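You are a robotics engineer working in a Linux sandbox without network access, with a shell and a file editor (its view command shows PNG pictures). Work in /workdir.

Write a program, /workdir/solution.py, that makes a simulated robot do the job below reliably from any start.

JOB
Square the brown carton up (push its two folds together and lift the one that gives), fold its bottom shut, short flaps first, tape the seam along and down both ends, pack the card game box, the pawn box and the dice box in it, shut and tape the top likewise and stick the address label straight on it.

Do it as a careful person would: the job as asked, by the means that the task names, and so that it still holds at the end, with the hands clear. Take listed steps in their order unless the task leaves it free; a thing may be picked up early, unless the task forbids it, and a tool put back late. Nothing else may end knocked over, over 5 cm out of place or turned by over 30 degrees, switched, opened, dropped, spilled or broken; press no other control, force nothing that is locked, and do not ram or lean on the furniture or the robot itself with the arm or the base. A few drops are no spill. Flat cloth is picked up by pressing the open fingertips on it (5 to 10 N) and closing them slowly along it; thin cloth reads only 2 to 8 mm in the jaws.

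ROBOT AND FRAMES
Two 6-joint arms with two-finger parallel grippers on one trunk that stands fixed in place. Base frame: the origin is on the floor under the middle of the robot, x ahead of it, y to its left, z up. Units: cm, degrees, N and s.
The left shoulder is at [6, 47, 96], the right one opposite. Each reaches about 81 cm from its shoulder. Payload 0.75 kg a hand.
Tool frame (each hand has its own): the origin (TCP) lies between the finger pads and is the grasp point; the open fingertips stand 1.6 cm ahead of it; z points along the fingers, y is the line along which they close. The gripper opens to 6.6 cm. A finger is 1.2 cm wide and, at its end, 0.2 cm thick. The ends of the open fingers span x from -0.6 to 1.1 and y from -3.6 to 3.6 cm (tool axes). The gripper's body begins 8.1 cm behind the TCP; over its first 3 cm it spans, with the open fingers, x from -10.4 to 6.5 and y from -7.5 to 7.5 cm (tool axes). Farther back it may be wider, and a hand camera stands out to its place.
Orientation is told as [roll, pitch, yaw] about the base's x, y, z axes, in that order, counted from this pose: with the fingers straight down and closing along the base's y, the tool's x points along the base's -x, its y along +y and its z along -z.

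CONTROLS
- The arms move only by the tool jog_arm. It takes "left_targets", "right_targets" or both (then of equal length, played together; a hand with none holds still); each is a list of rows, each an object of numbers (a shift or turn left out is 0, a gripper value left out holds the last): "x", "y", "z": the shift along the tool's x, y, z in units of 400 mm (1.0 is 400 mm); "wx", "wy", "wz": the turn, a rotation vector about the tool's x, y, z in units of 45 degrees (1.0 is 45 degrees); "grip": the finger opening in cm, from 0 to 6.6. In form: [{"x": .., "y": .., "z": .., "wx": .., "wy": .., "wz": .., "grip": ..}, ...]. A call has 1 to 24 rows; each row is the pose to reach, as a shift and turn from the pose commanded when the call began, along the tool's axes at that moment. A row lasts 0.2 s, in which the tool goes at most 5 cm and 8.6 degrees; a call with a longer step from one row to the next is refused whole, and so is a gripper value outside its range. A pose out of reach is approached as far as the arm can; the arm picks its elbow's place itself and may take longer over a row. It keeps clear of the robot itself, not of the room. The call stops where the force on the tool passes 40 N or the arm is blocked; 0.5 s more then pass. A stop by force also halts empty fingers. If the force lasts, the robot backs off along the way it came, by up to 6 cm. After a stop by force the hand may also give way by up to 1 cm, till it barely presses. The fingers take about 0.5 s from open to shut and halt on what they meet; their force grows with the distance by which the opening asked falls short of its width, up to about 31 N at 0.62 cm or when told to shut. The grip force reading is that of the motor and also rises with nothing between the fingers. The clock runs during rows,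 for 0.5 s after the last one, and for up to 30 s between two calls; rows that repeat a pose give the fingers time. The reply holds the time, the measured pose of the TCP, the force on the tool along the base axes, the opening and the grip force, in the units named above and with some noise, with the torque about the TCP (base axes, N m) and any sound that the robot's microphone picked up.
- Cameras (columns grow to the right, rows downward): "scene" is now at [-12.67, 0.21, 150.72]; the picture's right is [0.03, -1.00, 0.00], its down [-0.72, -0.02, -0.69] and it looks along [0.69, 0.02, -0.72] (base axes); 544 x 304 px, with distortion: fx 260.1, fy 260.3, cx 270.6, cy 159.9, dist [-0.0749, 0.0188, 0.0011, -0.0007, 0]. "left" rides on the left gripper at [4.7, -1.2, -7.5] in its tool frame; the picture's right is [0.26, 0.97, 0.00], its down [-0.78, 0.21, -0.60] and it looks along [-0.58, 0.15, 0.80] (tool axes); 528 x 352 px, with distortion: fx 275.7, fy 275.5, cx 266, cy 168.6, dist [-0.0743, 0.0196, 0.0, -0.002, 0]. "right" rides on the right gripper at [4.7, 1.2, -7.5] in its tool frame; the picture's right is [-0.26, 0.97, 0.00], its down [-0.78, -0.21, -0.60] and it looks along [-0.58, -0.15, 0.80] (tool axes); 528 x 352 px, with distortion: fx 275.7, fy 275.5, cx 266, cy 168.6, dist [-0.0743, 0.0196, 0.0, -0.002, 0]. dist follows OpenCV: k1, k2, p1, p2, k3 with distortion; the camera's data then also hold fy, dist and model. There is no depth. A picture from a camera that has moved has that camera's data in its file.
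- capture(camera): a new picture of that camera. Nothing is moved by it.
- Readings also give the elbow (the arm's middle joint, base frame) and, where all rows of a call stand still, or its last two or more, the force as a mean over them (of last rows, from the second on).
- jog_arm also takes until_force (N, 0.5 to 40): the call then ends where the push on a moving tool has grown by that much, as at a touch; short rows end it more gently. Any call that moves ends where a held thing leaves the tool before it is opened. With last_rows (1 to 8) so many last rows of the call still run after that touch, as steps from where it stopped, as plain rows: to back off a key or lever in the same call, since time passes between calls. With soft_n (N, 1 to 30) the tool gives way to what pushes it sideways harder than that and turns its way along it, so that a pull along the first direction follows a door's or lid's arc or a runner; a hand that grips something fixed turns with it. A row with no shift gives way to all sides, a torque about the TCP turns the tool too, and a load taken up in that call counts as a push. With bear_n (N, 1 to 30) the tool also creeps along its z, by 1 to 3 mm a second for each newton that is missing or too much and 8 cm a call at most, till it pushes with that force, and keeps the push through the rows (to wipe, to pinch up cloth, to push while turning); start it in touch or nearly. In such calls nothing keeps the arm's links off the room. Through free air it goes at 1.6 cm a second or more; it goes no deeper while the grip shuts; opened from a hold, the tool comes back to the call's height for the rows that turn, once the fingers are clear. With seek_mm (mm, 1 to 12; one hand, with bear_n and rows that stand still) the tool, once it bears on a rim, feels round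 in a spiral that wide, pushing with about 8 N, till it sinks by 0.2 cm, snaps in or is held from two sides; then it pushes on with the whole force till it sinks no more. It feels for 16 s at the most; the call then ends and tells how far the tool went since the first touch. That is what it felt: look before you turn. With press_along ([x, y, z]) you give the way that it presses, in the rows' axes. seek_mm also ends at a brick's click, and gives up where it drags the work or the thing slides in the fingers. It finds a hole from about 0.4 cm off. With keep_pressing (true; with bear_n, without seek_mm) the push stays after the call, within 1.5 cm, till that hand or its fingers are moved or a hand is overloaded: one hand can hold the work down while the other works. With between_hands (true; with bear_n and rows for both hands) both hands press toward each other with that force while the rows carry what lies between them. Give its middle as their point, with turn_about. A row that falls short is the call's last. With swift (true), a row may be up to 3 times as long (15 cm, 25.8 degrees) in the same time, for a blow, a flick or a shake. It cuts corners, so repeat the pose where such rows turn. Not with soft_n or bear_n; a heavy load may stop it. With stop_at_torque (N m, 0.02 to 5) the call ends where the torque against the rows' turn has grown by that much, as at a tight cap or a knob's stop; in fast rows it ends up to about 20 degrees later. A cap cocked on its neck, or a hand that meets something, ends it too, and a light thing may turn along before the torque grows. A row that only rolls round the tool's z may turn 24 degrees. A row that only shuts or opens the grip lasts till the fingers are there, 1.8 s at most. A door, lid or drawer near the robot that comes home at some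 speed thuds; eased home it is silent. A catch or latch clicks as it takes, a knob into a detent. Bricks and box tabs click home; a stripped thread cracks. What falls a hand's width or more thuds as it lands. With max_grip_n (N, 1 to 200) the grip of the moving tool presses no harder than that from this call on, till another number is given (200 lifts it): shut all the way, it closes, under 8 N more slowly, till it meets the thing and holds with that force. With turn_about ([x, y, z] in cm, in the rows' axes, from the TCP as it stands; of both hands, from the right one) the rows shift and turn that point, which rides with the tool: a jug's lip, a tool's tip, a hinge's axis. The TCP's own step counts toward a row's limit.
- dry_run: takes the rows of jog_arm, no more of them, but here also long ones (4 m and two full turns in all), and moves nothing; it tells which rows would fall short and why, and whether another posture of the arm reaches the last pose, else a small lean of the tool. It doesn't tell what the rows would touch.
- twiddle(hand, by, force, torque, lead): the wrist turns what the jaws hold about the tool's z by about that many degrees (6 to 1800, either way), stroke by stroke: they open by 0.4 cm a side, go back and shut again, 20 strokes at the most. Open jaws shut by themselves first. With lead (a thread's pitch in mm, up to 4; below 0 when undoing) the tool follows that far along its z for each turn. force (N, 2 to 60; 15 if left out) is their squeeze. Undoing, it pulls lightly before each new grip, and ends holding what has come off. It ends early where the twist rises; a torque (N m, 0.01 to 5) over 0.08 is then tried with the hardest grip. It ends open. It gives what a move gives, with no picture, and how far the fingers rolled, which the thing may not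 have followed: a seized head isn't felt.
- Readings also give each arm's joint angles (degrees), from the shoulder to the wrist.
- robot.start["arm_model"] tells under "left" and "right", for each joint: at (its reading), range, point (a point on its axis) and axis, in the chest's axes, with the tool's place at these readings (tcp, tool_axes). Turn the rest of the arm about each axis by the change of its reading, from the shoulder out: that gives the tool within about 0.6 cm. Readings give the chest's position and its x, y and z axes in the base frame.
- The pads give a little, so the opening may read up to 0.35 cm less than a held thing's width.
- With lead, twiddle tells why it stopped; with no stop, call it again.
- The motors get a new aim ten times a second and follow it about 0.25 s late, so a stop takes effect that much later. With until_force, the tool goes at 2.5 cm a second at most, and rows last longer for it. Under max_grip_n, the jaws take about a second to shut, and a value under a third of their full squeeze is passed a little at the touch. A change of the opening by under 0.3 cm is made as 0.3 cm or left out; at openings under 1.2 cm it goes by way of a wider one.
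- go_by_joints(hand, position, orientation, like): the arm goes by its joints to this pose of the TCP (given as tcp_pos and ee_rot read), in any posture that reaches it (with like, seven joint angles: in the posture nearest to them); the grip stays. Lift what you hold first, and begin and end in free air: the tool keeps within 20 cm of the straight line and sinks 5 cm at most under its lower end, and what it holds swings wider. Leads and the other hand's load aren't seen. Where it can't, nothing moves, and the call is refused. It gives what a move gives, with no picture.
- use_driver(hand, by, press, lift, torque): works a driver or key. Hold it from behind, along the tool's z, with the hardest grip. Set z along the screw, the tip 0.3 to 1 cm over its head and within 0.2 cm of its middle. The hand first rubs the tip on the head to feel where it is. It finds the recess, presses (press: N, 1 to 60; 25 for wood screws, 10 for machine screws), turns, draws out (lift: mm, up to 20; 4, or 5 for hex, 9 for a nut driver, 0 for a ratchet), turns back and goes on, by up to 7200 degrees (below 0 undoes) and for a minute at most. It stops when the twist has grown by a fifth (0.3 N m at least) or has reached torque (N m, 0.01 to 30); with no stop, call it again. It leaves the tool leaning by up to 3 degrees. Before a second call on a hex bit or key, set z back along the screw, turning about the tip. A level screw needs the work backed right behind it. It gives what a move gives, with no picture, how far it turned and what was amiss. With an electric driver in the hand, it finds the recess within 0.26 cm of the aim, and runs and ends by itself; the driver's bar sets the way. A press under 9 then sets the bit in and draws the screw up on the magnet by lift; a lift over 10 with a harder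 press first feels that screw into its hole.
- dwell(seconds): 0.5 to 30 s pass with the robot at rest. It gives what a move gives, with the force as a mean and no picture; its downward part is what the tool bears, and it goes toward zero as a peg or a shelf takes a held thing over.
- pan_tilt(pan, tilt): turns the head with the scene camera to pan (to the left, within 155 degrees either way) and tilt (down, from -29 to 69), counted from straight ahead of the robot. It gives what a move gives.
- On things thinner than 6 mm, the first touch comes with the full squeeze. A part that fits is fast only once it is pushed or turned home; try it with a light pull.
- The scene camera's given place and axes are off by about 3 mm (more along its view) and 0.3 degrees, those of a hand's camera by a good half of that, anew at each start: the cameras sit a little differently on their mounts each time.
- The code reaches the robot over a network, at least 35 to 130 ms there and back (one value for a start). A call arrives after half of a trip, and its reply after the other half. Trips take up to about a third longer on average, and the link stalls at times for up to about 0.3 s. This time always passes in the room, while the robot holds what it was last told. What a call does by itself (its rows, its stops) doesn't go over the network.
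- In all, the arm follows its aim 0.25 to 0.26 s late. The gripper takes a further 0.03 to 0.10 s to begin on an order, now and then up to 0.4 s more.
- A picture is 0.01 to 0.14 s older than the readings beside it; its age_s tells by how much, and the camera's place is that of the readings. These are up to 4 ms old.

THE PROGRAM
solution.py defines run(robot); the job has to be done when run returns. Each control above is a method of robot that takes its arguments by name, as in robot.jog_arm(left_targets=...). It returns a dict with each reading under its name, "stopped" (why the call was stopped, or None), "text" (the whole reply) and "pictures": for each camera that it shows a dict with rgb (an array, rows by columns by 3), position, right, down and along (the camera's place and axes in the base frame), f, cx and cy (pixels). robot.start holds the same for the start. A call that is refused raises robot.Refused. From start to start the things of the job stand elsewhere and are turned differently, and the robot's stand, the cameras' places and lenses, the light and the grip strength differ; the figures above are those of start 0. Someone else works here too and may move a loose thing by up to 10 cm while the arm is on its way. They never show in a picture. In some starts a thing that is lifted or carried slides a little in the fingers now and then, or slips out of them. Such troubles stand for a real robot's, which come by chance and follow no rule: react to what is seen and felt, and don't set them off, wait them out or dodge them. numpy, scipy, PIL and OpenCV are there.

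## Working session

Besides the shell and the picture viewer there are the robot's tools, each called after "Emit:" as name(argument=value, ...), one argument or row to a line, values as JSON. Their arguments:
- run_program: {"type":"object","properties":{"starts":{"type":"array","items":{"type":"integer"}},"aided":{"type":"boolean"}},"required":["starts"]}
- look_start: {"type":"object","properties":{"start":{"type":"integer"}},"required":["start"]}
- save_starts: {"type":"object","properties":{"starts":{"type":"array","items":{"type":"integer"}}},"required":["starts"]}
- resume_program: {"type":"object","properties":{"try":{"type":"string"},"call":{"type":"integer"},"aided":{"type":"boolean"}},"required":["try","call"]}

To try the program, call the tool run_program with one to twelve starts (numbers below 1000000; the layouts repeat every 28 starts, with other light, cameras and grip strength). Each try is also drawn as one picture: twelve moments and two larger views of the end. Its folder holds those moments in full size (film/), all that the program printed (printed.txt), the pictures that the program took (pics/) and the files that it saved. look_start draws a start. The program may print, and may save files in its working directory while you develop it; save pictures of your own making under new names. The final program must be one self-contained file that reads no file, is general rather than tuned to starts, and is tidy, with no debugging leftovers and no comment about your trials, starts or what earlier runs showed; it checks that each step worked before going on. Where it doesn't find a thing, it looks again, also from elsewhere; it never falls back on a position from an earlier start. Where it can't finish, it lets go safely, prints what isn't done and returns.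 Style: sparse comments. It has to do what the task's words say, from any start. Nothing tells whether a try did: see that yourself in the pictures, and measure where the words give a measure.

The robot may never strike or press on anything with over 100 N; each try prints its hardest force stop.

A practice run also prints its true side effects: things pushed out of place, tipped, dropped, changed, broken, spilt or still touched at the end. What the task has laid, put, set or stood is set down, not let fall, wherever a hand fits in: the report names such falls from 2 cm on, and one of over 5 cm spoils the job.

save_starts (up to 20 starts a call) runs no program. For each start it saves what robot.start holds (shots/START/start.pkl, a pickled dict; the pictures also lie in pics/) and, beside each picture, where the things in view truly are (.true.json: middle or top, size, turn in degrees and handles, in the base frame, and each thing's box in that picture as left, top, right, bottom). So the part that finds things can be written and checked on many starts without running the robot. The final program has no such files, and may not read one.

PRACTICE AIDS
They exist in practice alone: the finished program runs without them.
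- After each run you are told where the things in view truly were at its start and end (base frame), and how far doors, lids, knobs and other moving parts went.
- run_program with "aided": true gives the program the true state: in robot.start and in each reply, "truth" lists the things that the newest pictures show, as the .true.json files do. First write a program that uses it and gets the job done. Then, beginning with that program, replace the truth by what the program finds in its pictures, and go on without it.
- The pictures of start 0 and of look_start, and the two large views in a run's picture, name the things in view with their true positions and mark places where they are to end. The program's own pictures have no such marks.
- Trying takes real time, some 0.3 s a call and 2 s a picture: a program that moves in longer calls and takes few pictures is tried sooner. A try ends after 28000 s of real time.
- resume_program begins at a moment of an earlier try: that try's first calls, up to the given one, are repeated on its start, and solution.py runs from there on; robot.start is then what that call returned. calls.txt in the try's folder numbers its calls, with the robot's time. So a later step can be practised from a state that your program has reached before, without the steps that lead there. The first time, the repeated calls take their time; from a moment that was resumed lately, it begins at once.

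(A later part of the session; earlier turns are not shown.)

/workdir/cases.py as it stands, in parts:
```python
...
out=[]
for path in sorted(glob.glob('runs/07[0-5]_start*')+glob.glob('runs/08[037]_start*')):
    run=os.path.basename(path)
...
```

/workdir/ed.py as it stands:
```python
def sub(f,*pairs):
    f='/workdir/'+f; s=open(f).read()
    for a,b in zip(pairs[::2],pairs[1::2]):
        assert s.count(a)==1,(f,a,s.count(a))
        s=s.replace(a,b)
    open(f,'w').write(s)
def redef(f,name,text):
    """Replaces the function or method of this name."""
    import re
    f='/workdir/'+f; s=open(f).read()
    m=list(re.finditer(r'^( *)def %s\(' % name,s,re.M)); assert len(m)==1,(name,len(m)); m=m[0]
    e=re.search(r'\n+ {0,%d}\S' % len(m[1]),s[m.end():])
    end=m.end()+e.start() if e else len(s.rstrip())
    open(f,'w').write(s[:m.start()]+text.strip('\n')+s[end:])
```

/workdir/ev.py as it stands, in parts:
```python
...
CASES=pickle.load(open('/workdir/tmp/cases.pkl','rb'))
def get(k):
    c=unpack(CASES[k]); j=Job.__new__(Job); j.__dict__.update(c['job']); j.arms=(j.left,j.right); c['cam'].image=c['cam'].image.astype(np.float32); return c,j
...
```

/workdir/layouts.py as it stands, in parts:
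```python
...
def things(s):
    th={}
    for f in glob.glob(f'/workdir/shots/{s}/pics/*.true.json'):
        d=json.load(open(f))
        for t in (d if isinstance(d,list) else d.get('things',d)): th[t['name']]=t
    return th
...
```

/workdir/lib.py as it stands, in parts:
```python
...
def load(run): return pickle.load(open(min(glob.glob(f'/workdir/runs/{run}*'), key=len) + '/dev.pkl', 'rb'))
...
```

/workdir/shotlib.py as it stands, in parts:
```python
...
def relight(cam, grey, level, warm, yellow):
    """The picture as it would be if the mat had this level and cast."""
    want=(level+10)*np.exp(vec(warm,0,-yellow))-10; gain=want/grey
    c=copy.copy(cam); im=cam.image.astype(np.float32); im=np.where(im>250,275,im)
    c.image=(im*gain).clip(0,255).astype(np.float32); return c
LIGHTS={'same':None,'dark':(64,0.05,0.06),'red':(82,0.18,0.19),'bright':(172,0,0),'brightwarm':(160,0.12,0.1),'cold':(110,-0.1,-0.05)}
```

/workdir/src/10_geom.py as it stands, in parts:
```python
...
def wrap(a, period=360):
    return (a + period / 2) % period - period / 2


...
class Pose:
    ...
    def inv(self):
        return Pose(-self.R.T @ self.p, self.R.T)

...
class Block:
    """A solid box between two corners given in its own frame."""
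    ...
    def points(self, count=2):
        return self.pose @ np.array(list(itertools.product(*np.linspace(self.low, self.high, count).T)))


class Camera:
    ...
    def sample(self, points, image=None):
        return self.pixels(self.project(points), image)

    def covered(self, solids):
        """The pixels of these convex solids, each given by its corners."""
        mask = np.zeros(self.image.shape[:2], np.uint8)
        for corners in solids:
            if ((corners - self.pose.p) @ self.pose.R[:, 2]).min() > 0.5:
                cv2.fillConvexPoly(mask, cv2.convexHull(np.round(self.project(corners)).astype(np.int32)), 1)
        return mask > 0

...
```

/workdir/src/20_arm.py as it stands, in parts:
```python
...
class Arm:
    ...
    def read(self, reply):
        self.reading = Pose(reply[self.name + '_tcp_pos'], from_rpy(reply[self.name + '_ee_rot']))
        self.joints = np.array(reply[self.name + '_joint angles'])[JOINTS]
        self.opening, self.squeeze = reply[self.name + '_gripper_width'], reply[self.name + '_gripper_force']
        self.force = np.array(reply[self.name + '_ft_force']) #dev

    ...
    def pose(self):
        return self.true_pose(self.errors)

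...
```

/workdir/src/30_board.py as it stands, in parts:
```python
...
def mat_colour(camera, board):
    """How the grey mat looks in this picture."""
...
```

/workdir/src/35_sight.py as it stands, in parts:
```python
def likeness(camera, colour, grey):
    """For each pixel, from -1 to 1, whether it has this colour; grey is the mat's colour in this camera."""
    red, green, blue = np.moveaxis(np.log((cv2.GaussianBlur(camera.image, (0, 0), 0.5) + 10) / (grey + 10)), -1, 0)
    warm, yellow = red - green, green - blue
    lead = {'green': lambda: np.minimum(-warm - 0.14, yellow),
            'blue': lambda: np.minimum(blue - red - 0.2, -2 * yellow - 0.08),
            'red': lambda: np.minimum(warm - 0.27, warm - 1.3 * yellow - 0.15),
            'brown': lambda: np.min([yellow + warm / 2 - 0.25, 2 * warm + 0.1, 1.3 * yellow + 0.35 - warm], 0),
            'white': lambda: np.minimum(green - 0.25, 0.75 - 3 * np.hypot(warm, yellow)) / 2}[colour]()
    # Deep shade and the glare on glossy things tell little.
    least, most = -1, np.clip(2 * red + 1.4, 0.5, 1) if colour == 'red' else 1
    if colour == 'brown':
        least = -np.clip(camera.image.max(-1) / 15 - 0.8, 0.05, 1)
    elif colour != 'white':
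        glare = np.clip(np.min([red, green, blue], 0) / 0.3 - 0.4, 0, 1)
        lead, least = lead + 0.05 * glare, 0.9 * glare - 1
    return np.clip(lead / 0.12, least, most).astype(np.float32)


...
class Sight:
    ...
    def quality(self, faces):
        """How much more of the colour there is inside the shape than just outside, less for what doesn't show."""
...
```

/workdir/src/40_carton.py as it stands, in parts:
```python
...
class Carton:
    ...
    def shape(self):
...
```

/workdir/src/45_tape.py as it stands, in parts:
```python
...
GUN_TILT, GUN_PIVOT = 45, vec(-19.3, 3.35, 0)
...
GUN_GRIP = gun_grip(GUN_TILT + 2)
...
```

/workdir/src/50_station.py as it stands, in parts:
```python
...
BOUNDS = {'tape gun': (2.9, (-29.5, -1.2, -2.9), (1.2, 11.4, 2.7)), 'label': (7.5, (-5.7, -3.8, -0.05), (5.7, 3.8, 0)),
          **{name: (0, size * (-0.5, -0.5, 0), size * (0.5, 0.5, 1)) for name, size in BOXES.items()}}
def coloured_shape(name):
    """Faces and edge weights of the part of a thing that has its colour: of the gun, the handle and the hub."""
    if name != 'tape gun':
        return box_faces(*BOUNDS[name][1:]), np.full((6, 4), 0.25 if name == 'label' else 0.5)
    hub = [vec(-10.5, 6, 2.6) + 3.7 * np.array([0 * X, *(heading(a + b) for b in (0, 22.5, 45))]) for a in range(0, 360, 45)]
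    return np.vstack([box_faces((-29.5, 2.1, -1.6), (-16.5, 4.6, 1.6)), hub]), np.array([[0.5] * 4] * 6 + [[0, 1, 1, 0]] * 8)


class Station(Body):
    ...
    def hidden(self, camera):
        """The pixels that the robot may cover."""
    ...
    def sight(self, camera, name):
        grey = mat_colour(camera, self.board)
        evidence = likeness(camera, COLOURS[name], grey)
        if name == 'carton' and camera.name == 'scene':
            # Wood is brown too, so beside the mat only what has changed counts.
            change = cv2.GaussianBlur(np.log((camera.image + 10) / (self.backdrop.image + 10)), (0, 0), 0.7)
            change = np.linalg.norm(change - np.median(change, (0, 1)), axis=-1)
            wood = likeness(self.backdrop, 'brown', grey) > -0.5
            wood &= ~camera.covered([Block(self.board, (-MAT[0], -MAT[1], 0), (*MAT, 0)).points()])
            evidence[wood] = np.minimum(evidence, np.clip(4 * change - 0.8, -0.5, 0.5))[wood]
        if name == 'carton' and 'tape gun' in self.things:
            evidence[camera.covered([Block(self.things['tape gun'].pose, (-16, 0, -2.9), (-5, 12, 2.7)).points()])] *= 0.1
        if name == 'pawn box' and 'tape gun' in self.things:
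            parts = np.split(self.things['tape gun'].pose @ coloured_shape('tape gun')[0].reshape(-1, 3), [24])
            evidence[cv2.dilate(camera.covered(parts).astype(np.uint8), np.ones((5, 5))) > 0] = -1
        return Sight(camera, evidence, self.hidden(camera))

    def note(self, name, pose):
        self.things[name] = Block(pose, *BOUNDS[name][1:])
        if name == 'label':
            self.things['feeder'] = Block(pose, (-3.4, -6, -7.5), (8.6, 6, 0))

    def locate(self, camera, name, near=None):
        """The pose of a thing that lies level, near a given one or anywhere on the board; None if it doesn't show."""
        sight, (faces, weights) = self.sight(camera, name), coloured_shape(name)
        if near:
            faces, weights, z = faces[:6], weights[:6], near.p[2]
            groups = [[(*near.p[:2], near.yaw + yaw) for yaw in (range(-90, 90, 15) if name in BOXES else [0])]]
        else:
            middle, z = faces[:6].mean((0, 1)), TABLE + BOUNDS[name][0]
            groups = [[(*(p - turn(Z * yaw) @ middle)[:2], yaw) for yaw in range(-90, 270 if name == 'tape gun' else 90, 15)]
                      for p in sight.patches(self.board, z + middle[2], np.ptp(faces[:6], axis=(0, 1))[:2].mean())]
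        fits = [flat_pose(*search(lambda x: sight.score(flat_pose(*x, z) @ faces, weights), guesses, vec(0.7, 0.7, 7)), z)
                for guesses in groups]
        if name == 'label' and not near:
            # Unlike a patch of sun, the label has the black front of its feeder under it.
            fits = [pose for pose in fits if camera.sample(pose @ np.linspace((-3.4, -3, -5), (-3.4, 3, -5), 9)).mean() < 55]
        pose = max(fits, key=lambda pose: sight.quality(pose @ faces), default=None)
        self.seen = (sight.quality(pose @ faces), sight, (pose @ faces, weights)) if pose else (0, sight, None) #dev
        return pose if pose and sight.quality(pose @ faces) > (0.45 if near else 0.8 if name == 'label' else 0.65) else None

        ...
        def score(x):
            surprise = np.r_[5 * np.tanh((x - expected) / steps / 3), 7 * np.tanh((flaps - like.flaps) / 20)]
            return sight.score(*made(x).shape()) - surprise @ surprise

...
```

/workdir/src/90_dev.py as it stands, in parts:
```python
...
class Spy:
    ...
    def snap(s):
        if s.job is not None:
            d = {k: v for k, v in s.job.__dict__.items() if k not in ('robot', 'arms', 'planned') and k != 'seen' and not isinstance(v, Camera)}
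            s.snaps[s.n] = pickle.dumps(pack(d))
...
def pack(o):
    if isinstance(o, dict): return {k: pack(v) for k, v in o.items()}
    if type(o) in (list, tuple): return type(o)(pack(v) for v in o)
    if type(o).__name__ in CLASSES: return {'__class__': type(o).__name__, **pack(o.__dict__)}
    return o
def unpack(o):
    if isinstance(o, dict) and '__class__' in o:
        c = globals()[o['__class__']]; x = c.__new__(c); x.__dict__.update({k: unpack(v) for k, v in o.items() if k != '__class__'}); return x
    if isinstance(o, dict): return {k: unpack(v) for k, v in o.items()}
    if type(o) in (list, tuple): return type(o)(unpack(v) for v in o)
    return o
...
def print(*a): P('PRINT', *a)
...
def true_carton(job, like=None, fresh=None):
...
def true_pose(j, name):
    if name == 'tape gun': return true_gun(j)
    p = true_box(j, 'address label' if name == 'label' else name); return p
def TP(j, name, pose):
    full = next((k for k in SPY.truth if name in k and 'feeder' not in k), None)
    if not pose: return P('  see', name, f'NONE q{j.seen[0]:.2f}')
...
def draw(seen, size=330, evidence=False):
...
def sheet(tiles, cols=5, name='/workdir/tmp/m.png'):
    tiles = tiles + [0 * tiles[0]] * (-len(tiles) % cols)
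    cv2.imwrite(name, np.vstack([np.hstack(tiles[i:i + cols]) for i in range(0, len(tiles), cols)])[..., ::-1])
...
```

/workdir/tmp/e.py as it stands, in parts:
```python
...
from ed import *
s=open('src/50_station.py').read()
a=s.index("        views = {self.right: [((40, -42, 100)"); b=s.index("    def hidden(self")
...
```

```bash
cd /workdir && sed -n 150,189p src/90_dev.py; cat > ccases.py <<'E'
import sys; sys.path.insert(0,'/workdir')
from lib import *
out=[]; rng=np.random.default_rng(0)
for path in sorted(glob.glob('runs/09[357]_start*')+glob.glob('runs/089_start*')):
    run=os.path.basename(path); d=load(run)
    hard=run in ('097_start124','097_start126')
    for n,like,sides in d['cases']:
        if n not in d['pics'] or n not in d['snaps'] or not (hard or rng.random()<0.22): continue
        j,cam=snap(run,n); like=unpack(like)
        try: true=true_carton(j,like)
        except Exception: continue
        cam.image=cam.image.astype(np.uint8); j.backdrop=copy.copy(j.backdrop); j.backdrop.image=j.backdrop.image.astype(np.uint8)
        prev=snap(run,n-1)[0]
        out.append(pack(dict(run=run,n=n,like=like,before=getattr(prev,'carton',None),sides=sides,job={k:v for k,v in j.__dict__.items() if k in('left','right','things','board','carton','backdrop')},cam=cam,true=true)))
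pickle.dump(out,open('tmp/ccases.pkl','wb')); print(len(out))
E
time python3 ccases.py
```

```text
def TP(j, name, pose):
    full = next((k for k in SPY.truth if name in k and 'feeder' not in k), None)
    if not pose: return P('  see', name, f'NONE q{j.seen[0]:.2f}')
    if not full: return P('  see', name, pose.p[:2], round(pose.yaw), f'q{j.seen[0]:.2f}')
    d = pose.minus(true_pose(j, name)); P('  see', name, f'q{j.seen[0]:.2f} err', np.round(d[3:5], 1), round(wrap(d[2], 180)), '' if full in SPY.fresh else '(old)')
def TROUBLE(j):
    import traceback; P('   at', *[f.name for f in traceback.extract_tb(sys.exc_info()[2])][1:]); j.picture('scene'); SPY.troubles = SPY.__dict__.get('troubles', 0) + 1
    if SPY.troubles > PATIENCE: raise RuntimeError('enough')
def TS(j, c, like, sides):
    SPY.cases.append((SPY.n, pack(like), sides))
    try:
        t = true_carton(j, like); d = (c or like).pose.minus(t.pose); e = f'err {np.round(d[3:5], 1)} {d[2]:.1f} th{(c or like).angle - t.angle:+.0f} {np.round((c or like).flaps - t.flaps)}'
    except Exception: e = ''
    P('  see', c and CS(c), f'q{j.seen[0]:.2f}', e)
    if e and HELP and (not c or np.abs(d[3:5]).max() > 1 or abs(d[2]) > 4 or np.abs(c.flaps - t.flaps).max() > 20): P('  TRUTH USED', CS(t)); return t
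    return c
def draw(seen, size=330, evidence=False):
    q, sight, shape = seen; cam = sight.camera
    if not shape: return cv2.resize(cam.image.astype(np.uint8), (size, size))
    uv = cam.project(shape[0]); c = (uv.max((0, 1)) + uv.min((0, 1))) / 2; k = size / (np.ptp(uv, axis=(0, 1)).max() * 1.25 + 10)
    im = cam.image
    if evidence: im = im * 0.4 + (cv2.resize(sight.evidence, im.shape[1::-1])[..., None] + 1) * 75
    im = cv2.warpAffine(im, np.c_[np.eye(2) * k, size / 2 - k * c], (size, size), flags=cv2.INTER_CUBIC).clip(0, 255).astype(np.uint8)
    for f, w in zip(*shape):
        for i in range(4):
            pts = np.linspace(f[i], f[(i + 1) % 4], 14)
            for p in cam.project(pts)[in_view(cam.pose.p, pts, shape[0]) & (w[i] > 0)]: cv2.circle(im, tuple(np.round((p - c) * k + size / 2).astype(int).tolist()), 1, (0, 255, 255), -1)
    cv2.putText(im, f'{q:.2f}', (3, 14), 0, 0.5, (255, 255, 0), 1); return im
def sheet(tiles, cols=5, name='/workdir/tmp/m.png'):
    tiles = tiles + [0 * tiles[0]] * (-len(tiles) % cols)
    cv2.imwrite(name, np.vstack([np.hstack(tiles[i:i + cols]) for i in range(0, len(tiles), cols)])[..., ::-1])
ROLL = []
def TR(s, push):
    G = held_gun(s.body)
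    if push.any() or SPY.last.get('heard'):
        p = s.top.inv() @ G.p if G else s.roller(); ROLL.append(f"({p[0]:.1f},{p[1]:.1f},{p[2]:.1f}){SPY.last.get('heard', '')[:1].upper()}")
def DROP(j, name): pass
def INSIDE(j):
    floor = flat_pose(*j.carton.pose.p[:2], j.carton.pose.yaw)
    P('  boxes', *[f"{n[0]} {np.round(floor.inv() @ W(j) @ SPY.fresh[n]['centre'], 1)} {wrap(SPY.fresh[n]['yaw'] + 90 - floor.yaw, 180):.0f}/{SPY.fresh[n]['tilt']}" for n in BOXES if n in SPY.fresh and n not in j.things])
515
real	0m5.688s
user	0m3.733s
sys	0m2.025s
```

```bash
cd /workdir && export MALLOC_MMAP_THRESHOLD_=1000000000 MALLOC_TRIM_THRESHOLD_=1000000000; python3 - <<'E'
from cv import *
c,j=cget(100); print(c['sides'], c['true'].angle, c['true'].pose.p, c['true'].flaps, c['like'].flaps, c['cam'].name, j.things.keys()); print(cone((100,'same')))
import collections; print(collections.Counter(type(unpack(x)['true'].angle) for x in CC))
cam=c['cam']; print(cam.covered(list(c['true'].shape()[0])).sum(), j.hidden(cam).sum(), [(n,cam.covered([b.points()]).sum()) for n,b in j.things.items()])
E
```

```text
() 92.1 [ 42.8  -25.61  81.16] [-0.   0.   1.   0.3] [0. 0. 0. 0.] scene dict_keys(['table', 'stand', 'leaflet', 'label', 'feeder', 'pawn box', 'dice box', 'carton', 'tape gun'])
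[np.float64(0.9749117529480164), np.float64(0.24870572728309664), np.float64(1.4720944964367457), np.float64(0.30000000000001137), 0]
Counter({<class 'float'>: 515})
5255 12852 [('table', np.int64(119003)), ('stand', np.int64(38533)), ('leaflet', np.int64(26954)), ('label', np.int64(414)), ('feeder', np.int64(1232)), ('pawn box', np.int64(325)), ('dice box', np.int64(243)), ('carton', np.int64(5718)), ('tape gun', np.int64(3077))]
```

```bash
cd /workdir && export MALLOC_MMAP_THRESHOLD_=1000000000 MALLOC_TRIM_THRESHOLD_=1000000000; sed -i "s/not in('carton','leaflet')/not in('carton','leaflet','table','stand')/; s/v=np.vstack(v); print/v=np.vstack(v+[np.zeros((1,5))]); print/" tmp/c1.py; sed -i "s/max(\[abs(f.flaps\[k\]-t.flaps\[k\]) for/max([np.max(abs(f.flaps[k]-t.flaps[k])) for/; s/if s not in c\['sides'\]/if s not in np.ravel(c['sides'])/" cv.py; python3 tmp/c1.py; time python3 cv.py 1 same
```

```text
('carton', 'none<200') 71661 warm [0.07 0.23 0.34 0.49 0.66] yellow [-0.    0.33  0.49  0.67  0.86] R [ 30.95  60.01 167.52] B [ 0.2  16.39 96.77]
('carton', 'none') 11969 warm [0.01 0.12 0.18 0.23 0.38] yellow [0.19 0.33 0.42 0.46 0.9 ] R [203.24 215.81 234.75] B [ 46.23 100.33 163.76]
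('carton', 'R') 34611 warm [-0.04  0.01  0.08  0.17  0.29] yellow [0.1  0.19 0.28 0.42 0.76] R [245.48 247.78 254.78] B [ 69.6  146.74 193.88]
('carton', 'RG') 15507 warm [-0.1  -0.09 -0.08 -0.07 -0.06] yellow [-0.    0.14  0.2   0.26  0.33] R [252.5  254.61 254.99] B [163.28 191.5  226.27]
('mat', 'none<200') 131958 warm [-0.05 -0.02  0.    0.02  0.05] yellow [-0.05 -0.03 -0.    0.02  0.08] R [ 74.81 123.66 155.42] B [ 14.99 111.09 169.17]
('mat', 'none') 1611 warm [-0.03 -0.02 -0.01  0.01  0.03] yellow [-0.04 -0.04 -0.03 -0.01  0.12] R [200.49 203.13 217.06] B [108.47 181.11 204.64]
('mat', 'R') 11 warm [0.03 0.28 0.33 0.41 0.5 ] yellow [0.   0.03 0.07 0.09 0.1 ] R [245.17 246.27 248.59] B [ 10.39 134.47 165.09]
('mat', 'RG') 1 warm [0. 0. 0. 0. 0.] yellow [0. 0. 0. 0. 0.] R [0. 0. 0.] B [0. 0. 0.]
same 395 q [-0.38  0.82  0.94] pos [0.27 0.53 0.8 ] yaw [0.71 1.61 2.68] th [0.3  2.14 3.47] flap [0.   0.4  4.41] bad 6
   406:124/27[-0.4  9.   9.   9.   0. ] 413:124/75[ 0.7  1.9 90.4 25.3  0. ] 470:126/419[0.8 7.7 7.7 0.3 9.3] 473:126/507[0.8 7.8 8.  2.6 0.4] 476:126/596[0.8 7.5 7.3 1.4 0.4] 479:126/687[0.8 7.5 7.8 1.5 9.4]
real	1m30.053s
user	2m56.304s
sys	0m0.319s
```

```bash
cd /workdir && export MALLOC_MMAP_THRESHOLD_=1000000000 MALLOC_TRIM_THRESHOLD_=1000000000; python3 - <<'E'
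from ed import *
sub('src/35_sight.py',"""    red, green, blue = np.moveaxis(np.log((cv2.GaussianBlur(camera.image, (0, 0), 0.5) + 10) / (grey + 10)), -1, 0)
    warm, yellow = red - green, green - blue
""","""    image = cv2.GaussianBlur(camera.image, (0, 0), 0.5)
    red, green, blue = np.moveaxis(np.log((image + 10) / (grey + 10)), -1, 0)
    warm, yellow = red - green, green - blue
    if colour == 'brown':
        # Overexposed card looks yellow.
        warm = np.maximum(warm, np.minimum(image[..., 0] / 100 - 2, 0.3))
""")
sub('src/35_sight.py',"""    elif colour != 'white':
""","""    elif colour == 'white':
        lead = np.maximum(lead, image.min(-1) / 200 - 1.1)
    else:
""")
E
time python3 cv.py 1 same; time python3 cv.py 2 bright brightwarm dark red cold
```

```text
same 395 q [0.72 0.84 0.95] pos [0.27 0.48 0.69] yaw [0.68 1.48 2.24] th [0.3  2.13 3.44] flap [0.  0.4 3.6] bad 1
   413:124/75[ 0.7  1.9 90.4 24.7  0. ]
bright 176 q [0.78 0.81 0.93] pos [0.26 0.52 0.75] yaw [0.67 1.62 2.26] th [0.3  2.12 3.57] flap [0.  0.4 4.6] bad 3
   40:71/120[ 0.9  0.2  0.8  1.2 21.4] 171:93/62[0.8 0.7 5.4 0.3 0. ] 256:102/44[1.  2.3 4.5 9.6 0. ]
brightwarm 176 q [0.78 0.83 0.93] pos [0.25 0.49 0.68] yaw [0.75 1.59 2.17] th [0.3  2.18 3.47] flap [0.  0.4 3.9] bad 0
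  
dark 176 q [0.82 0.86 0.96] pos [0.24 0.47 0.66] yaw [0.65 1.51 2.18] th [0.3  2.28 3.62] flap [0.  0.4 3.9] bad 0
  
red 176 q [0.83 0.86 0.96] pos [0.25 0.46 0.67] yaw [0.67 1.4  2.1 ] th [0.3  2.25 3.48] flap [0.  0.4 3.9] bad 0
  
cold 176 q [0.8  0.82 0.93] pos [0.26 0.56 0.72] yaw [0.68 1.52 2.26] th [0.3  2.2  3.49] flap [0.  0.4 3.9] bad 1
   171:93/62[0.8 0.7 5.4 0.3 0. ]
real	1m33.845s
user	3m3.343s
sys	0m0.354s

real	3m8.988s
user	6m11.464s
sys	0m0.350s
```

```bash
cd /workdir && python3 - <<'E'
from cv import *
T=[];U=[]
for a in ((413,'same'),(40,'bright'),(171,'bright'),(256,'bright'),(470,'same')):
    j=cone(a,True); T.append(draw(j.seen,300)); U.append(draw(j.seen,300,True))
sheet(T+U)
E
./lg 097_start124 | sed -n 1,40p | cut -c1-150
```

```text
runs/097_start124
[15] surprises [3.59 1.83 0.22 0.23 0.24 0.43] [0.37 0.63]
[18] see tape gun q0.94 err [0 -0.1] 0 
[18] see label NONE q0.00
[19] see label NONE q0.00
[20] see label NONE q0.00
[22] see label q0.97 err [0.2 0.1] 0 
[22] see card game box q0.98 err [0.1 0.3] -1 
[22] see pawn box q1.00 err [0.4 0.3] 1 
[22] see dice box q0.77 err [-0 0.2] -1 
[24] see [48.1 -9.2 76.6] yaw 80.6 z [0.99 -0.16 0] th 2.0 [0 0 0 0] q0.53 
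[24] shift 15.67 lean (15, 0)
[27] see [48 -9.4 76.7] yaw 79.5 z [0.98 -0.18 0] th 2.9 [0 0 0 0] q0.59 err [-0.4 -0.1] -0.7 th+1 [0 0 0 0]
[31] l tip [49.1 10.9 76.3] miss [-0.5 0.4 1.1 0.4 0.2 0.1] F [-1.9 18.6 3.4] w 0.0
[31] r tip [42.9 -23.4 78.6] miss [1 -0.1 -0.5 -0.1 0.8 -0.1] F [-1.9 -12.7 -4.7] w 6.6
[32] C [48.9 -8.8 77.3] yaw 78.1 z [0.98 -0.21 0] th 7.2 [0 -0 0 0]
[33] l tip [49 10.8 76.3] miss [-0.5 0.4 1 0.3 0.1 0.1] F [2.7 14 -0.8] w 0.0
[33] r tip [43.1 -23.2 80.6] miss [1.1 -0.1 -0.7 -0 0.6 -0.1] F [-1.5 -13.4 -2.4] w 6.61
[34] C [49 -8.8 78.2] yaw 78.3 z [0.98 -0.2 0] th 14.4 [0 -0 0 0]
[48] see [45.3 -22.5 76.6] yaw 133.2 z [0.73 0.68 0] th 2.0 [0 0 0 0] q0.57 err [-1.5 -5.2] 52.5 th-89 [0 0 0 0]
[48] PRINT the carton has sprung back; trying again
[48] at square_up
[53] see [42.9 -17.7 76.6] yaw 176.7 z [0.06 1 0] th 2.0 [0 0 0 0] q0.62 err [-3.9 -0.3] -84.0 th-87 [0 -1 0 -1]
[53] shift -1.06 lean (0, 0)
[54] PRINT the left arm has no posture for the work at [25 -19 84]; trying again
[54] at square_up reach
[59] see [40.7 -14.7 76.6] yaw 179.2 z [0.01 1 0] th 2.0 [0 0 0 0] q0.54 err [-7.6 -1.2] 87.5 th-90 [0 -1 0 -0]
[59] shift 1.14 lean (0, 0)
[60] PRINT the left arm has no posture for the work at [23 -17 84]; trying again
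[60] at square_up reach
[65] see None q0.43 
[66] see None q0.43 
[68] see None q0.29 err [-8.3 -4.2] 82.8 th-90 [0 -1 0 -0]
[70] see None q0.49 err [-8.3 -4.2] 82.8 th-90 [0 -1 0 -0]
[73] see None q0.28 err [-8.3 -4.2] 82.7 th-90 [0 -1 0 -0]
[75] see [49.9 -8.7 83.7] yaw -173.6 z [-0.11 0.99 0] th 67.2 [0 0 0 0] q0.70 err [0.8 1.8] 90.0 th-25 [0 -1 0 -0]
[75] shift 7.94 lean (0, 0)
[75] Traceback (most recent call last):
@run @experiment @set_up @insist @square_up @reach <run_path>.Failed: the right arm has no posture for the work at [70 -9 99]
[75] real time 377.67
```

View /workdir/tmp/m.png

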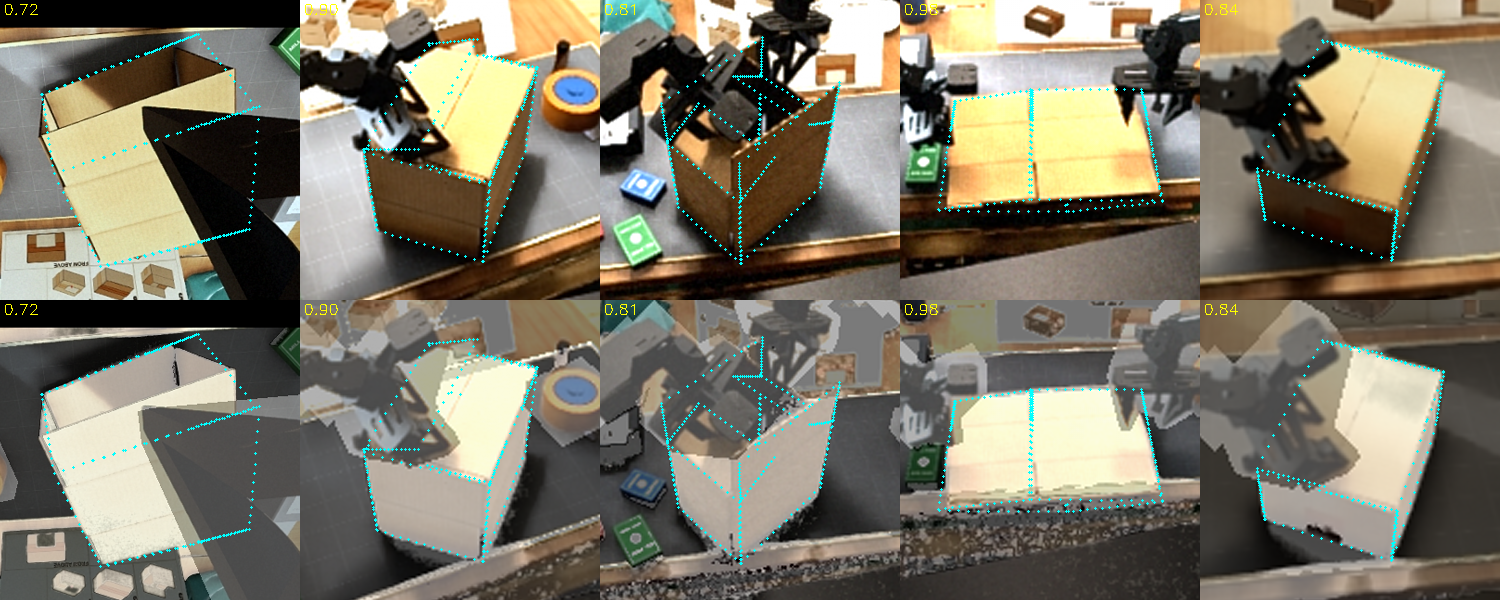

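```bash
cd /workdir && export MALLOC_MMAP_THRESHOLD_=1000000000 MALLOC_TRIM_THRESHOLD_=1000000000; sed -i "s#glob.glob('runs/07\[0-5\]_start\*')+glob.glob('runs/08\[037\]_start\*')#glob.glob('runs/08[379]_start*')+glob.glob('runs/09[357]_start*')#" cases.py && python3 cases.py && cat > ev3.py <<'E'
from ev import *
from shotlib import relight, LIGHTS
def lit(k,light):
    c,j=get(k); cam=c['cam']
    if LIGHTS[light]: cam=relight(cam,mat_colour(cam,j.board),*LIGHTS[light])
    return c,j,cam
def three(a,only=None):
    k,light=a; c,j,cam=lit(k,light); res=[]
    def rec(name,mode,near):
        if only and name!=only: return
        p=j.locate(cam,name,near); t=c['true'][name]; at=GUN_PIVOT if name=='tape gun' else np.zeros(3)
        err=(np.linalg.norm((p@at-t@at)[:2]),abs(wrap(p.yaw-t.yaw,180))) if p else (np.nan,np.nan)
        res.append((k,c['run'][9:],c['n'],name,mode,j.seen[0],*err))
    if c['kind'].startswith('confirm'):
        for name in c['names']:
            if name in j.things:
                at=GUN_PIVOT if name=='tape gun' else np.zeros(3)
                moved=np.linalg.norm((j.things[name].pose@at-c['true'][name]@at)[:2])>1.5
                if not moved: rec(name,c['kind'],j.things[name].pose)
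    elif c['kind']=='scene' and c['n']<25:
        j.note('tape gun',c['true']['tape gun'])
        for name in BOUNDS: rec(name,'scene',None)
    return j if only else res
if __name__=='__main__':
  pool=mp.Pool(2)
  for light in sys.argv[2:]:
    K=[k for k,c in enumerate(CASES) if c['kind']=='scene' and c['n']<25 or c['kind'][0]=='c' and k%int(sys.argv[1])==0]
    R=[r for rs in pool.map(three,[(k,light) for k in K],8) for r in rs]; print('==',light)
    for mode in sorted({r[4] for r in R}):
        s=mode
        for name in BOUNDS:
            a=np.array([r[5:] for r in R if r[4]==mode and r[3]==name])
            if len(a): s+=f" | {name[:4]} {len(a)} q{a[:,0].min():.2f}/{np.percentile(a[:,0],10):.2f} e{np.nanpercentile(np.r_[a[:,1],0],95):.1f}"
        print(s)
    print('  bad',*[f"{r[0]}:{r[1]}/{r[2]}/{r[3][:4]}{np.round(r[5:],1)}" for r in R if not(r[6]<1.2 and r[7]<12)][:14])
E
time python3 ev3.py 3 same bright brightwarm dark red cold
```

```text
1816 Counter({'confirm': 577, 'scene': 540, 'confirm_close': 501, 'inside': 198})
Still running in the background as job /tmp/bash_jobs.1000/b3871d4c1dc4 (pid 23338).
```

```bash
cat /tmp/bash_jobs.1000/b3871d4c1dc4/stdout /tmp/bash_jobs.1000/b3871d4c1dc4/stderr
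```

```text
1816 Counter({'confirm': 577, 'scene': 540, 'confirm_close': 501, 'inside': 198})
== same
confirm | tape 41 q0.89/0.90 e0.4 | labe 23 q0.78/0.85 e0.3 | card 44 q0.91/0.96 e0.3 | pawn 46 q0.95/0.97 e0.3 | dice 39 q0.75/0.97 e0.4
confirm_close | tape 44 q0.85/0.87 e0.4 | card 36 q0.65/0.67 e0.4 | pawn 38 q0.73/0.76 e0.3 | dice 41 q0.90/0.92 e0.3
scene | tape 138 q0.89/0.92 e0.5 | labe 138 q0.95/0.99 e0.8 | card 138 q0.94/0.96 e0.5 | pawn 138 q0.78/0.91 e0.6 | dice 138 q0.79/0.96 e0.7
  bad 1591:120/18/tape[ 0.9 83.7 80.7] 1592:120/19/tape[ 0.9 83.6 71.7]
== bright
confirm | tape 41 q0.84/0.90 e0.4 | labe 23 q0.71/0.80 e0.3 | card 44 q0.92/0.97 e0.3 | pawn 46 q0.93/0.97 e0.3 | dice 39 q0.55/0.79 e0.4
confirm_close | tape 44 q0.84/0.88 e0.4 | card 36 q0.64/0.67 e0.4 | pawn 38 q0.73/0.75 e0.3 | dice 41 q0.88/0.90 e0.3
scene | tape 138 q0.86/0.92 e0.5 | labe 138 q0.00/0.99 e0.7 | card 138 q0.86/0.95 e0.5 | pawn 138 q0.45/0.79 e0.7 | dice 138 q0.00/0.71 e0.6
  bad 143:45/18/pawn[ 0.7  0.8 75.4] 243:57/18/dice[ 0.7  1.  79.3] 297:59/18/pawn[0.5 nan nan] 298:59/19/pawn[0.4 nan nan] 299:59/20/pawn[0.5 nan nan] 443:64/18/labe[0.6 nan nan] 444:64/19/labe[0.6 nan nan] 700:72/18/dice[0.5 nan nan] 701:72/19/dice[0.5 nan nan] 1105:94/18/pawn[0.5 nan nan] 1106:94/19/pawn[0.5 nan nan] 1476:117/18/dice[ 0.7  0.5 63.7] 1477:117/19/dice[ 0.7  0.4 63.7] 1619:122/18/dice[ 0. nan nan]
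== brightwarm
confirm | tape 41 q0.86/0.88 e0.4 | labe 23 q0.73/0.82 e0.3 | card 44 q0.95/0.98 e0.3 | pawn 46 q0.94/0.98 e0.3 | dice 39 q0.37/0.69 e0.4
confirm_close | tape 44 q0.84/0.88 e0.4 | card 36 q0.65/0.68 e0.4 | pawn 38 q0.74/0.76 e0.3 | dice 41 q0.86/0.89 e0.3
scene | tape 138 q0.89/0.92 e0.6 | labe 138 q0.67/0.99 e0.7 | card 138 q0.93/0.96 e0.5 | pawn 138 q0.73/0.85 e0.7 | dice 138 q0.00/0.64 e0.6
  bad 115:44/18/dice[0.6 nan nan] 116:44/19/dice[0.6 nan nan] 243:57/18/dice[ 0.7  1.  79.3] 244:57/19/dice[ 0.7  1.1 89.9] 297:59/18/dice[0.6 nan nan] 298:59/19/dice[0.6 nan nan] 299:59/20/dice[0.6 nan nan] 443:64/18/labe[0.7 nan nan] 444:64/19/labe[0.7 nan nan] 700:72/18/dice[0.4 nan nan] 701:72/19/dice[0.4 nan nan] 1252:100/18/dice[0.6 nan nan] 1253:100/19/dice[0.5 nan nan] 1476:117/18/dice[0.6 nan nan]
== dark
confirm | tape 41 q0.88/0.89 e0.4 | labe 23 q0.00/0.86 e0.3 | card 44 q0.90/0.97 e0.3 | pawn 46 q0.94/0.97 e0.3 | dice 39 q0.79/0.96 e0.4
confirm_close | tape 44 q0.84/0.87 e0.4 | card 36 q0.64/0.66 e0.4 | pawn 38 q0.73/0.75 e0.3 | dice 41 q0.88/0.91 e0.3
scene | tape 138 q0.88/0.91 e0.6 | labe 138 q0.97/0.99 e0.7 | card 138 q0.94/0.96 e0.6 | pawn 138 q0.73/0.87 e0.6 | dice 138 q0.81/0.96 e0.7
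  bad 443:64/18/tape[ 0.9 83.4 87.1] 1389:113/492/labe[ 0. nan nan] 1419:115/18/pawn[ 0.7  0.3 61.8] 1591:120/18/tape[ 0.9 83.6 70.1] 1592:120/19/tape[ 0.9 83.6 71.1]
== red
confirm | tape 41 q0.87/0.91 e0.4 | labe 23 q0.78/0.86 e0.3 | card 44 q0.93/0.95 e0.3 | pawn 46 q0.67/0.88 e0.4 | dice 39 q0.83/0.95 e0.4
confirm_close | tape 44 q0.84/0.90 e0.4 | card 36 q0.65/0.66 e0.4 | pawn 38 q0.60/0.72 e0.4 | dice 41 q0.89/0.92 e0.3
scene | tape 138 q0.89/0.92 e0.5 | labe 138 q0.95/0.99 e0.7 | card 138 q0.95/0.96 e0.6 | pawn 138 q0.67/0.77 e0.6 | dice 138 q0.82/0.96 e0.7
  bad 297:59/18/pawn[ 0.7 15.7 24.3] 298:59/19/pawn[ 0.7  0.4 65.5] 299:59/20/pawn[ 0.7  0.4 64.3] 396:62/283/pawn[ 0.6  1.8 51.1] 905:87/19/pawn[ 0.8  0.5 61.7] 1419:115/18/pawn[ 0.8  0.4 55.6] 1420:115/19/pawn[ 0.8  0.5 57.4] 1575:118/276/pawn[ 0.7  1.4 62. ] 1762:128/18/pawn[ 0.9 36.5 89.8]
== cold
confirm | tape 41 q0.88/0.89 e0.4 | labe 23 q0.76/0.84 e0.3 | card 44 q0.85/0.93 e0.4 | pawn 46 q0.90/0.95 e0.3 | dice 39 q0.85/0.98 e0.4
confirm_close | tape 44 q0.84/0.86 e0.4 | card 36 q0.65/0.67 e0.4 | pawn 38 q0.73/0.75 e0.3 | dice 41 q0.90/0.91 e0.3
scene | tape 138 q0.88/0.91 e0.6 | labe 138 q0.86/0.99 e0.8 | card 138 q0.94/0.95 e0.5 | pawn 138 q0.67/0.89 e0.7 | dice 138 q0.82/0.95 e0.7
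  bad 959:89/19/pawn[ 1.  19.  30.3] 1591:120/18/tape[ 0.9 83.8 81.1] 1592:120/19/tape[ 0.9 83.8 79.6]

real	14m3.358s
user	27m35.275s
sys	0m0.752s
```

```bash
cd /workdir && cat > tmp/v.py <<'E'
import sys; sys.path.insert(0,'/workdir')
from ev3 import *
T=[];U=[]
for s in sys.argv[1:]:
    k,light,name=s.split(':'); name=next(n for n in BOUNDS if n.startswith(name))
    j=three((int(k),light),name); T.append(draw(j.seen,160)); U.append(draw(j.seen,160,True))
sheet(T+U,len(T))
E
python3 tmp/v.py 1591:same:tape 1762:red:pawn 959:cold:pawn 297:red:pawn 396:red:pawn 1575:red:pawn 1389:dark:label 700:bright:dice 243:bright:dice 443:bright:label
```

```text
(no output)
```

View /workdir/tmp/m.png

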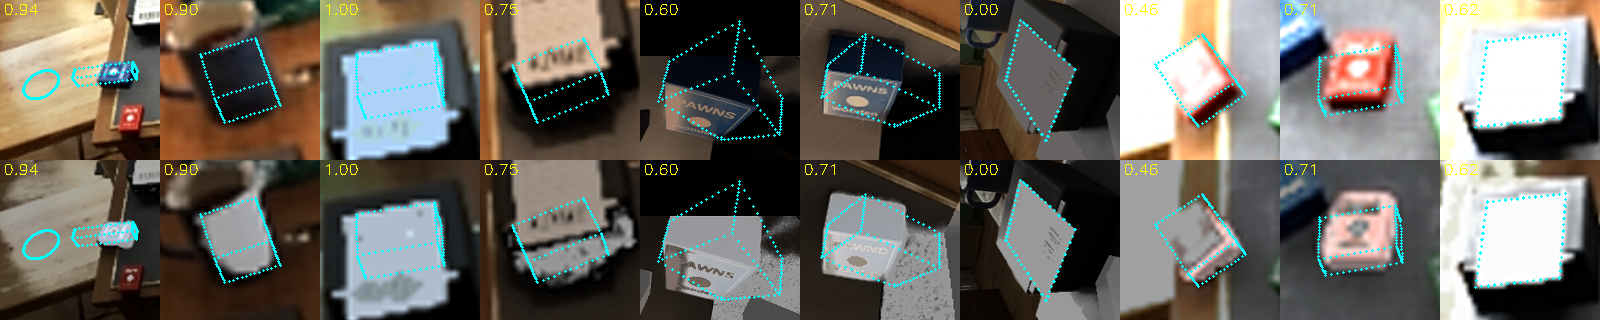

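```bash
cd /workdir && export MALLOC_MMAP_THRESHOLD_=1000000000 MALLOC_TRIM_THRESHOLD_=1000000000; cat > tmp/l.py <<'E'
import sys; sys.path.insert(0,'/workdir')
from ev3 import *
R=[]
for k,c in enumerate(CASES):
    if c['kind'][0]=='c' and 'label' in c['names']:
        c,j,cam=lit(k,'same'); p=j.locate(cam,'label',j.things['label'].pose); g=mat_colour(cam,j.board)
        L=np.log((cam.image*g.mean()/g+10)/(g.mean()+10))
        m=cam.covered([Block(p,(-5,-3,0),(5,3,0)).points()])&~j.hidden(cam); ring=cam.covered([Block(p,(-7,-5,0),(7,5,0)).points()])&~cam.covered([Block(p,(-6.2,-4.3,0),(6.2,4.3,0)).points()])&~j.hidden(cam)
        a=np.median(L[m],0); R.append([k,a[1],np.percentile(L[m][:,1],25),a[0]-a[1],a[1]-a[2],*np.percentile(L[ring][:,1],(50,80)),g[1]])
R=np.array(R); print(np.percentile(R,(0,5,50,95,100),axis=0)); print(R[np.argsort(R[:,1])[:6]]); print(R[np.argsort(-R[:,6])[:4]])
E
python3 tmp/l.py; grep -n "def stick_label" -A62 src/60_steps.py
```

```text
[[  25.      0.35    0.35   -0.1    -0.1    -0.38   -0.24   77.09]
 [ 121.      0.49    0.44   -0.08   -0.09   -0.34   -0.23   91.47]
 [ 861.5     0.73    0.61   -0.02   -0.03   -0.24    0.07  111.65]
 [1694.      0.87    0.74    0.02    0.01    0.02    0.35  151.87]
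 [1815.      0.92    0.79    0.03    0.06    0.08    0.37  176.25]]
[[1389.      0.35    0.35   -0.02   -0.06    0.03    0.35  176.25]
 [1390.      0.4     0.39   -0.02   -0.07    0.03    0.37  168.06]
 [ 929.      0.43    0.42   -0.09   -0.09   -0.14    0.25  162.9 ]
 [ 579.      0.49    0.44    0.03   -0.03   -0.34   -0.21  152.17]
 [ 957.      0.49    0.44    0.01    0.02   -0.24   -0.04  150.97]
 [ 644.      0.52    0.46   -0.02   -0.03   -0.24    0.07  134.44]]
[[1390.      0.4     0.39   -0.02   -0.07    0.03    0.37  168.06]
 [1506.      0.87    0.74   -0.     -0.03   -0.1     0.36   77.09]
 [1444.      0.85    0.73   -0.02   -0.03   -0.07    0.35   92.47]
 [1389.      0.35    0.35   -0.02   -0.06    0.03    0.35  176.25]]
678:    def stick_label(self):
679-        if 'label' in self.things or not self.label_on_carton():
680-            self.peel_label()
681-            self.lay_label()
682-        above, *ends = (self.carton.rim @ LABEL_PLACE @ pose for pose in OVER_LABEL)
683-        self.reach(self.right, above, ends)
684-        for way, opening in ((-1, 2.0), (1, 5.6)):
685-            for x in np.linspace(-4.8, 4.8, 7):
686-                self.dab(way * x, opening)
687-        self.move(self.right, self.right.goal.shifted(6 * Z), speed=8)
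688-        label = self.label_on_carton()
689-        TC(self, False); T('address') #dev
690-        if not label:
691-            raise Failed('the label is not on the carton')
692-        if abs(label.yaw) > 8:
693-            print(f'The label sits {abs(label.yaw):.0f} degrees askew.')
694-
695-    def close_end(self):
696-        self.insist(self.fold_short_flaps, ENDS)
697-        for side in ENDS:
698-            self.insist(partial(self.crease, side))
699-        self.insist(self.seal, LONG_SIDES)
700-        self.insist(self.tidy_gun)
701-
702-    def set_up(self):
703-        self.insist(partial(self.square_up, iter((12, 14, 16, 16))))
704-        self.insist(partial(self.stand_up, self.spot(-60)))
705-
706-    def stages(self):
707-        return {'finding the things': self.survey,
708-                'squaring the carton up': self.set_up,
709-                'shutting and taping its bottom': self.close_end,
710-                'turning it over': partial(self.insist, self.flip),
711-                **{f'packing the {name}': partial(self.insist, partial(self.pack, name), tries=7) for name in BOXES},
712-                'shutting and taping its top': self.close_end,
713-                'sticking the label on': partial(self.insist, self.stick_label)}
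714-
715-
716-def run(robot):
717-    job = Job(robot)
718-    stages = job.stages()
719-    for name in list(stages):
720-        try:
721-            stages[name]()
722-        except Exception as trouble:
723-            print(f'Stopped: {trouble}. Not done: {", ".join(stages)}.')
724-            with contextlib.suppress(Failed, robot.Refused):
725-                job.let_go()
726-                job.park(*job.arms)
727-            return
728-        del stages[name]
729-    print('The carton is packed, taped and labelled.')
```

```bash
cd /workdir && export MALLOC_MMAP_THRESHOLD_=1000000000 MALLOC_TRIM_THRESHOLD_=1000000000; python3 - <<'E'
from ed import *
sub('src/35_sight.py',"np.log((image + 10) / (grey + 10))","np.log(0.91 * image / grey + 0.09)")
sub('src/50_station.py',"""        if name == 'pawn box' and 'tape gun' in self.things:
            parts = np.split(self.things['tape gun'].pose @ coloured_shape('tape gun')[0].reshape(-1, 3), [24])
            evidence[cv2.dilate(camera.covered(parts).astype(np.uint8), np.ones((5, 5))) > 0] = -1
""","""        for other in self.things.keys() & ('tape gun', 'label') if name == 'pawn box' else ():
            taken = camera.covered(self.things[other].pose @ coloured_shape(other)[0])
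            evidence[cv2.dilate(taken.astype(np.uint8), np.ones((5, 5))) > 0] = -1
""")
sub('src/50_station.py',"""        pose = max(fits, key=lambda pose: sight.quality(pose @ faces), default=None)
""","""        if name == 'tape gun':
            fits = sorted(fits, key=lambda pose: sight.score(pose @ faces, weights))[-1:]
        pose = max(fits, key=lambda pose: sight.quality(pose @ faces), default=None)
""")
E
(time python3 ev3.py 3 same red; python3 ev2.py | grep "^in\|^out"; python3 cv.py 2 same red) > tmp/out.txt 2>&1; cat tmp/out.txt
```

```text
== same
confirm | tape 41 q0.88/0.89 e0.4 | labe 23 q0.77/0.85 e0.3 | card 44 q0.90/0.96 e0.3 | pawn 46 q0.95/0.97 e0.3 | dice 39 q0.71/0.97 e0.4
confirm_close | tape 44 q0.84/0.87 e0.4 | card 36 q0.65/0.67 e0.4 | pawn 38 q0.73/0.75 e0.3 | dice 41 q0.90/0.91 e0.3
scene | tape 138 q0.88/0.92 e0.5 | labe 138 q0.93/0.99 e0.8 | card 138 q0.94/0.96 e0.6 | pawn 138 q0.75/0.89 e0.7 | dice 138 q0.77/0.95 e0.7
  bad
== red
confirm | tape 41 q0.88/0.89 e0.4 | labe 23 q0.77/0.85 e0.3 | card 44 q0.90/0.96 e0.3 | pawn 46 q0.95/0.97 e0.3 | dice 39 q0.85/0.98 e0.4
confirm_close | tape 44 q0.84/0.87 e0.4 | card 36 q0.65/0.67 e0.4 | pawn 38 q0.73/0.75 e0.3 | dice 41 q0.90/0.91 e0.3
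scene | tape 138 q0.88/0.92 e0.5 | labe 138 q0.92/0.99 e0.8 | card 138 q0.94/0.96 e0.6 | pawn 138 q0.75/0.88 e0.6 | dice 138 q0.82/0.95 e0.7
  bad

real	4m31.586s
user	8m51.101s
sys	0m0.698s
in card 188 [ 1380.  2577.  2798.  3438.  4128. 11579.] [   2.   39.  273. 1354. 2521. 3890.] [ 234.  318.  373. 1178. 2492. 8877.]
in pawn 126 [   0.    4.   47. 1018. 2099. 3050.]
in dice 62 [1869. 1914. 2006. 2145. 2270. 2455.]
out card 10 [0. 0. 0. 0. 0. 0.] [0. 0. 0. 0. 0. 0.] [0. 0. 0. 0. 0. 0.]
out pawn 72 [  0.   0.   0.   0.   0. 195.]
out dice 136 [ 0.  0.  0.  0.  0. 28.]
same 198 q [0.72 0.84 0.95] pos [0.26 0.47 0.71] yaw [0.75 1.64 2.15] th [0.3  2.   2.98] flap [0.   0.4  4.35] bad 1
   413:124/75[ 0.7  1.9 90.4 24.6  0. ]
red 176 q [0.81 0.84 0.95] pos [0.25 0.49 0.67] yaw [0.67 1.53 2.18] th [0.3  2.11 3.13] flap [0.  0.4 3.9] bad 0
  
```

```bash
cd /workdir && grep -n "image\|sample(\|likeness\|sight(" src/45_tape.py src/60_steps.py src/20_arm.py; grep -n "def label_on_carton" -A16 src/60_steps.py; cat > tmp/g.py <<'E'
import sys; sys.path.insert(0,'/workdir')
from shotlib import *
R=[]
for path in sorted(glob.glob('runs/09[357]_start*')+glob.glob('runs/08[79]_start*')):
    run=os.path.basename(path); d=load(run)
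    ns=[int(n) for n in re.findall(r'\[(\d+)\] +handle',open(path+'/log.txt').read())]
    if not ns: continue
    j,cam=snap(run,next(n for n in sorted(d['pics']) if n>10 and d['pics'][n][0]=='right')); g0=mat_colour(cam,j.board)
    for n in ns:
        j,cam=snap(run,n); band = Block(j.right.pose @ GUN_GRIP.inv(), (-19.5, 1.35, 1.3), (-17.5, 5.35, 1.3)).points(20)
        w=lambda c,g: 4*np.mean(c.sample(band,likeness(c,'blue',g))>-0.3)
        row=[*np.log(mat_colour(cam,j.board)/g0),w(cam,g0)]
        for l in LIGHTS.values():
            c=relight(cam,g0,*l) if l else cam; row+=[w(c,110),w(c,mat_colour(c,j.board))]
        R.append(row)
R=np.array(R); print(len(R)); print(np.percentile(R[:,:3],(0,5,95,100),axis=0)); print(np.histogram(R[:,3],np.arange(1,2.6,0.1))[0]); print(list(LIGHTS)); print(np.percentile(R[:,4:]-R[:,3:4],(0,2,50,98,100),axis=0))
E
python3 tmp/g.py
```

```text
671:    def label_on_carton(self):
672-        """The label's pose on the carton's top, if it is there."""
673-        rim = self.see_carton().rim
674-        label = self.locate(self.picture('scene'), 'label', rim @ LABEL_PLACE)
675-        TP(self, 'label', label) #dev
676-        return label and rim.inv() @ label
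677-
678-    def stick_label(self):
679-        if 'label' in self.things or not self.label_on_carton():
680-            self.peel_label()
681-            self.lay_label()
682-        above, *ends = (self.carton.rim @ LABEL_PLACE @ pose for pose in OVER_LABEL)
683-        self.reach(self.right, above, ends)
684-        for way, opening in ((-1, 2.0), (1, 5.6)):
685-            for x in np.linspace(-4.8, 4.8, 7):
686-                self.dab(way * x, opening)
687-        self.move(self.right, self.right.goal.shifted(6 * Z), speed=8)
67
[[-0.02 -0.04 -0.04]
 [ 0.01  0.01  0.  ]
 [ 0.29  0.29  0.3 ]
 [ 0.33  0.33  0.34]]
[ 0  0  0  0  0  0  0  0  0  6 15 14 26  5  0]
['same', 'dark', 'red', 'bright', 'brightwarm', 'cold']
[[-0.33 -0.25 -0.3  -0.28 -0.38 -0.28  0.3  -0.3  -0.25 -0.21 -0.1  -0.26]
 [-0.21 -0.18 -0.25 -0.19 -0.35 -0.19  0.3  -0.17 -0.   -0.11  0.   -0.19]
 [-0.02  0.   -0.07  0.   -0.09  0.    0.47  0.    0.36  0.    0.07  0.  ]
 [ 0.22  0.01  0.    0.01  0.    0.01  0.72  0.04  0.53  0.01  0.48  0.01]
 [ 0.34  0.05  0.    0.05  0.    0.05  0.75  0.05  0.54  0.05  0.49  0.05]]
```

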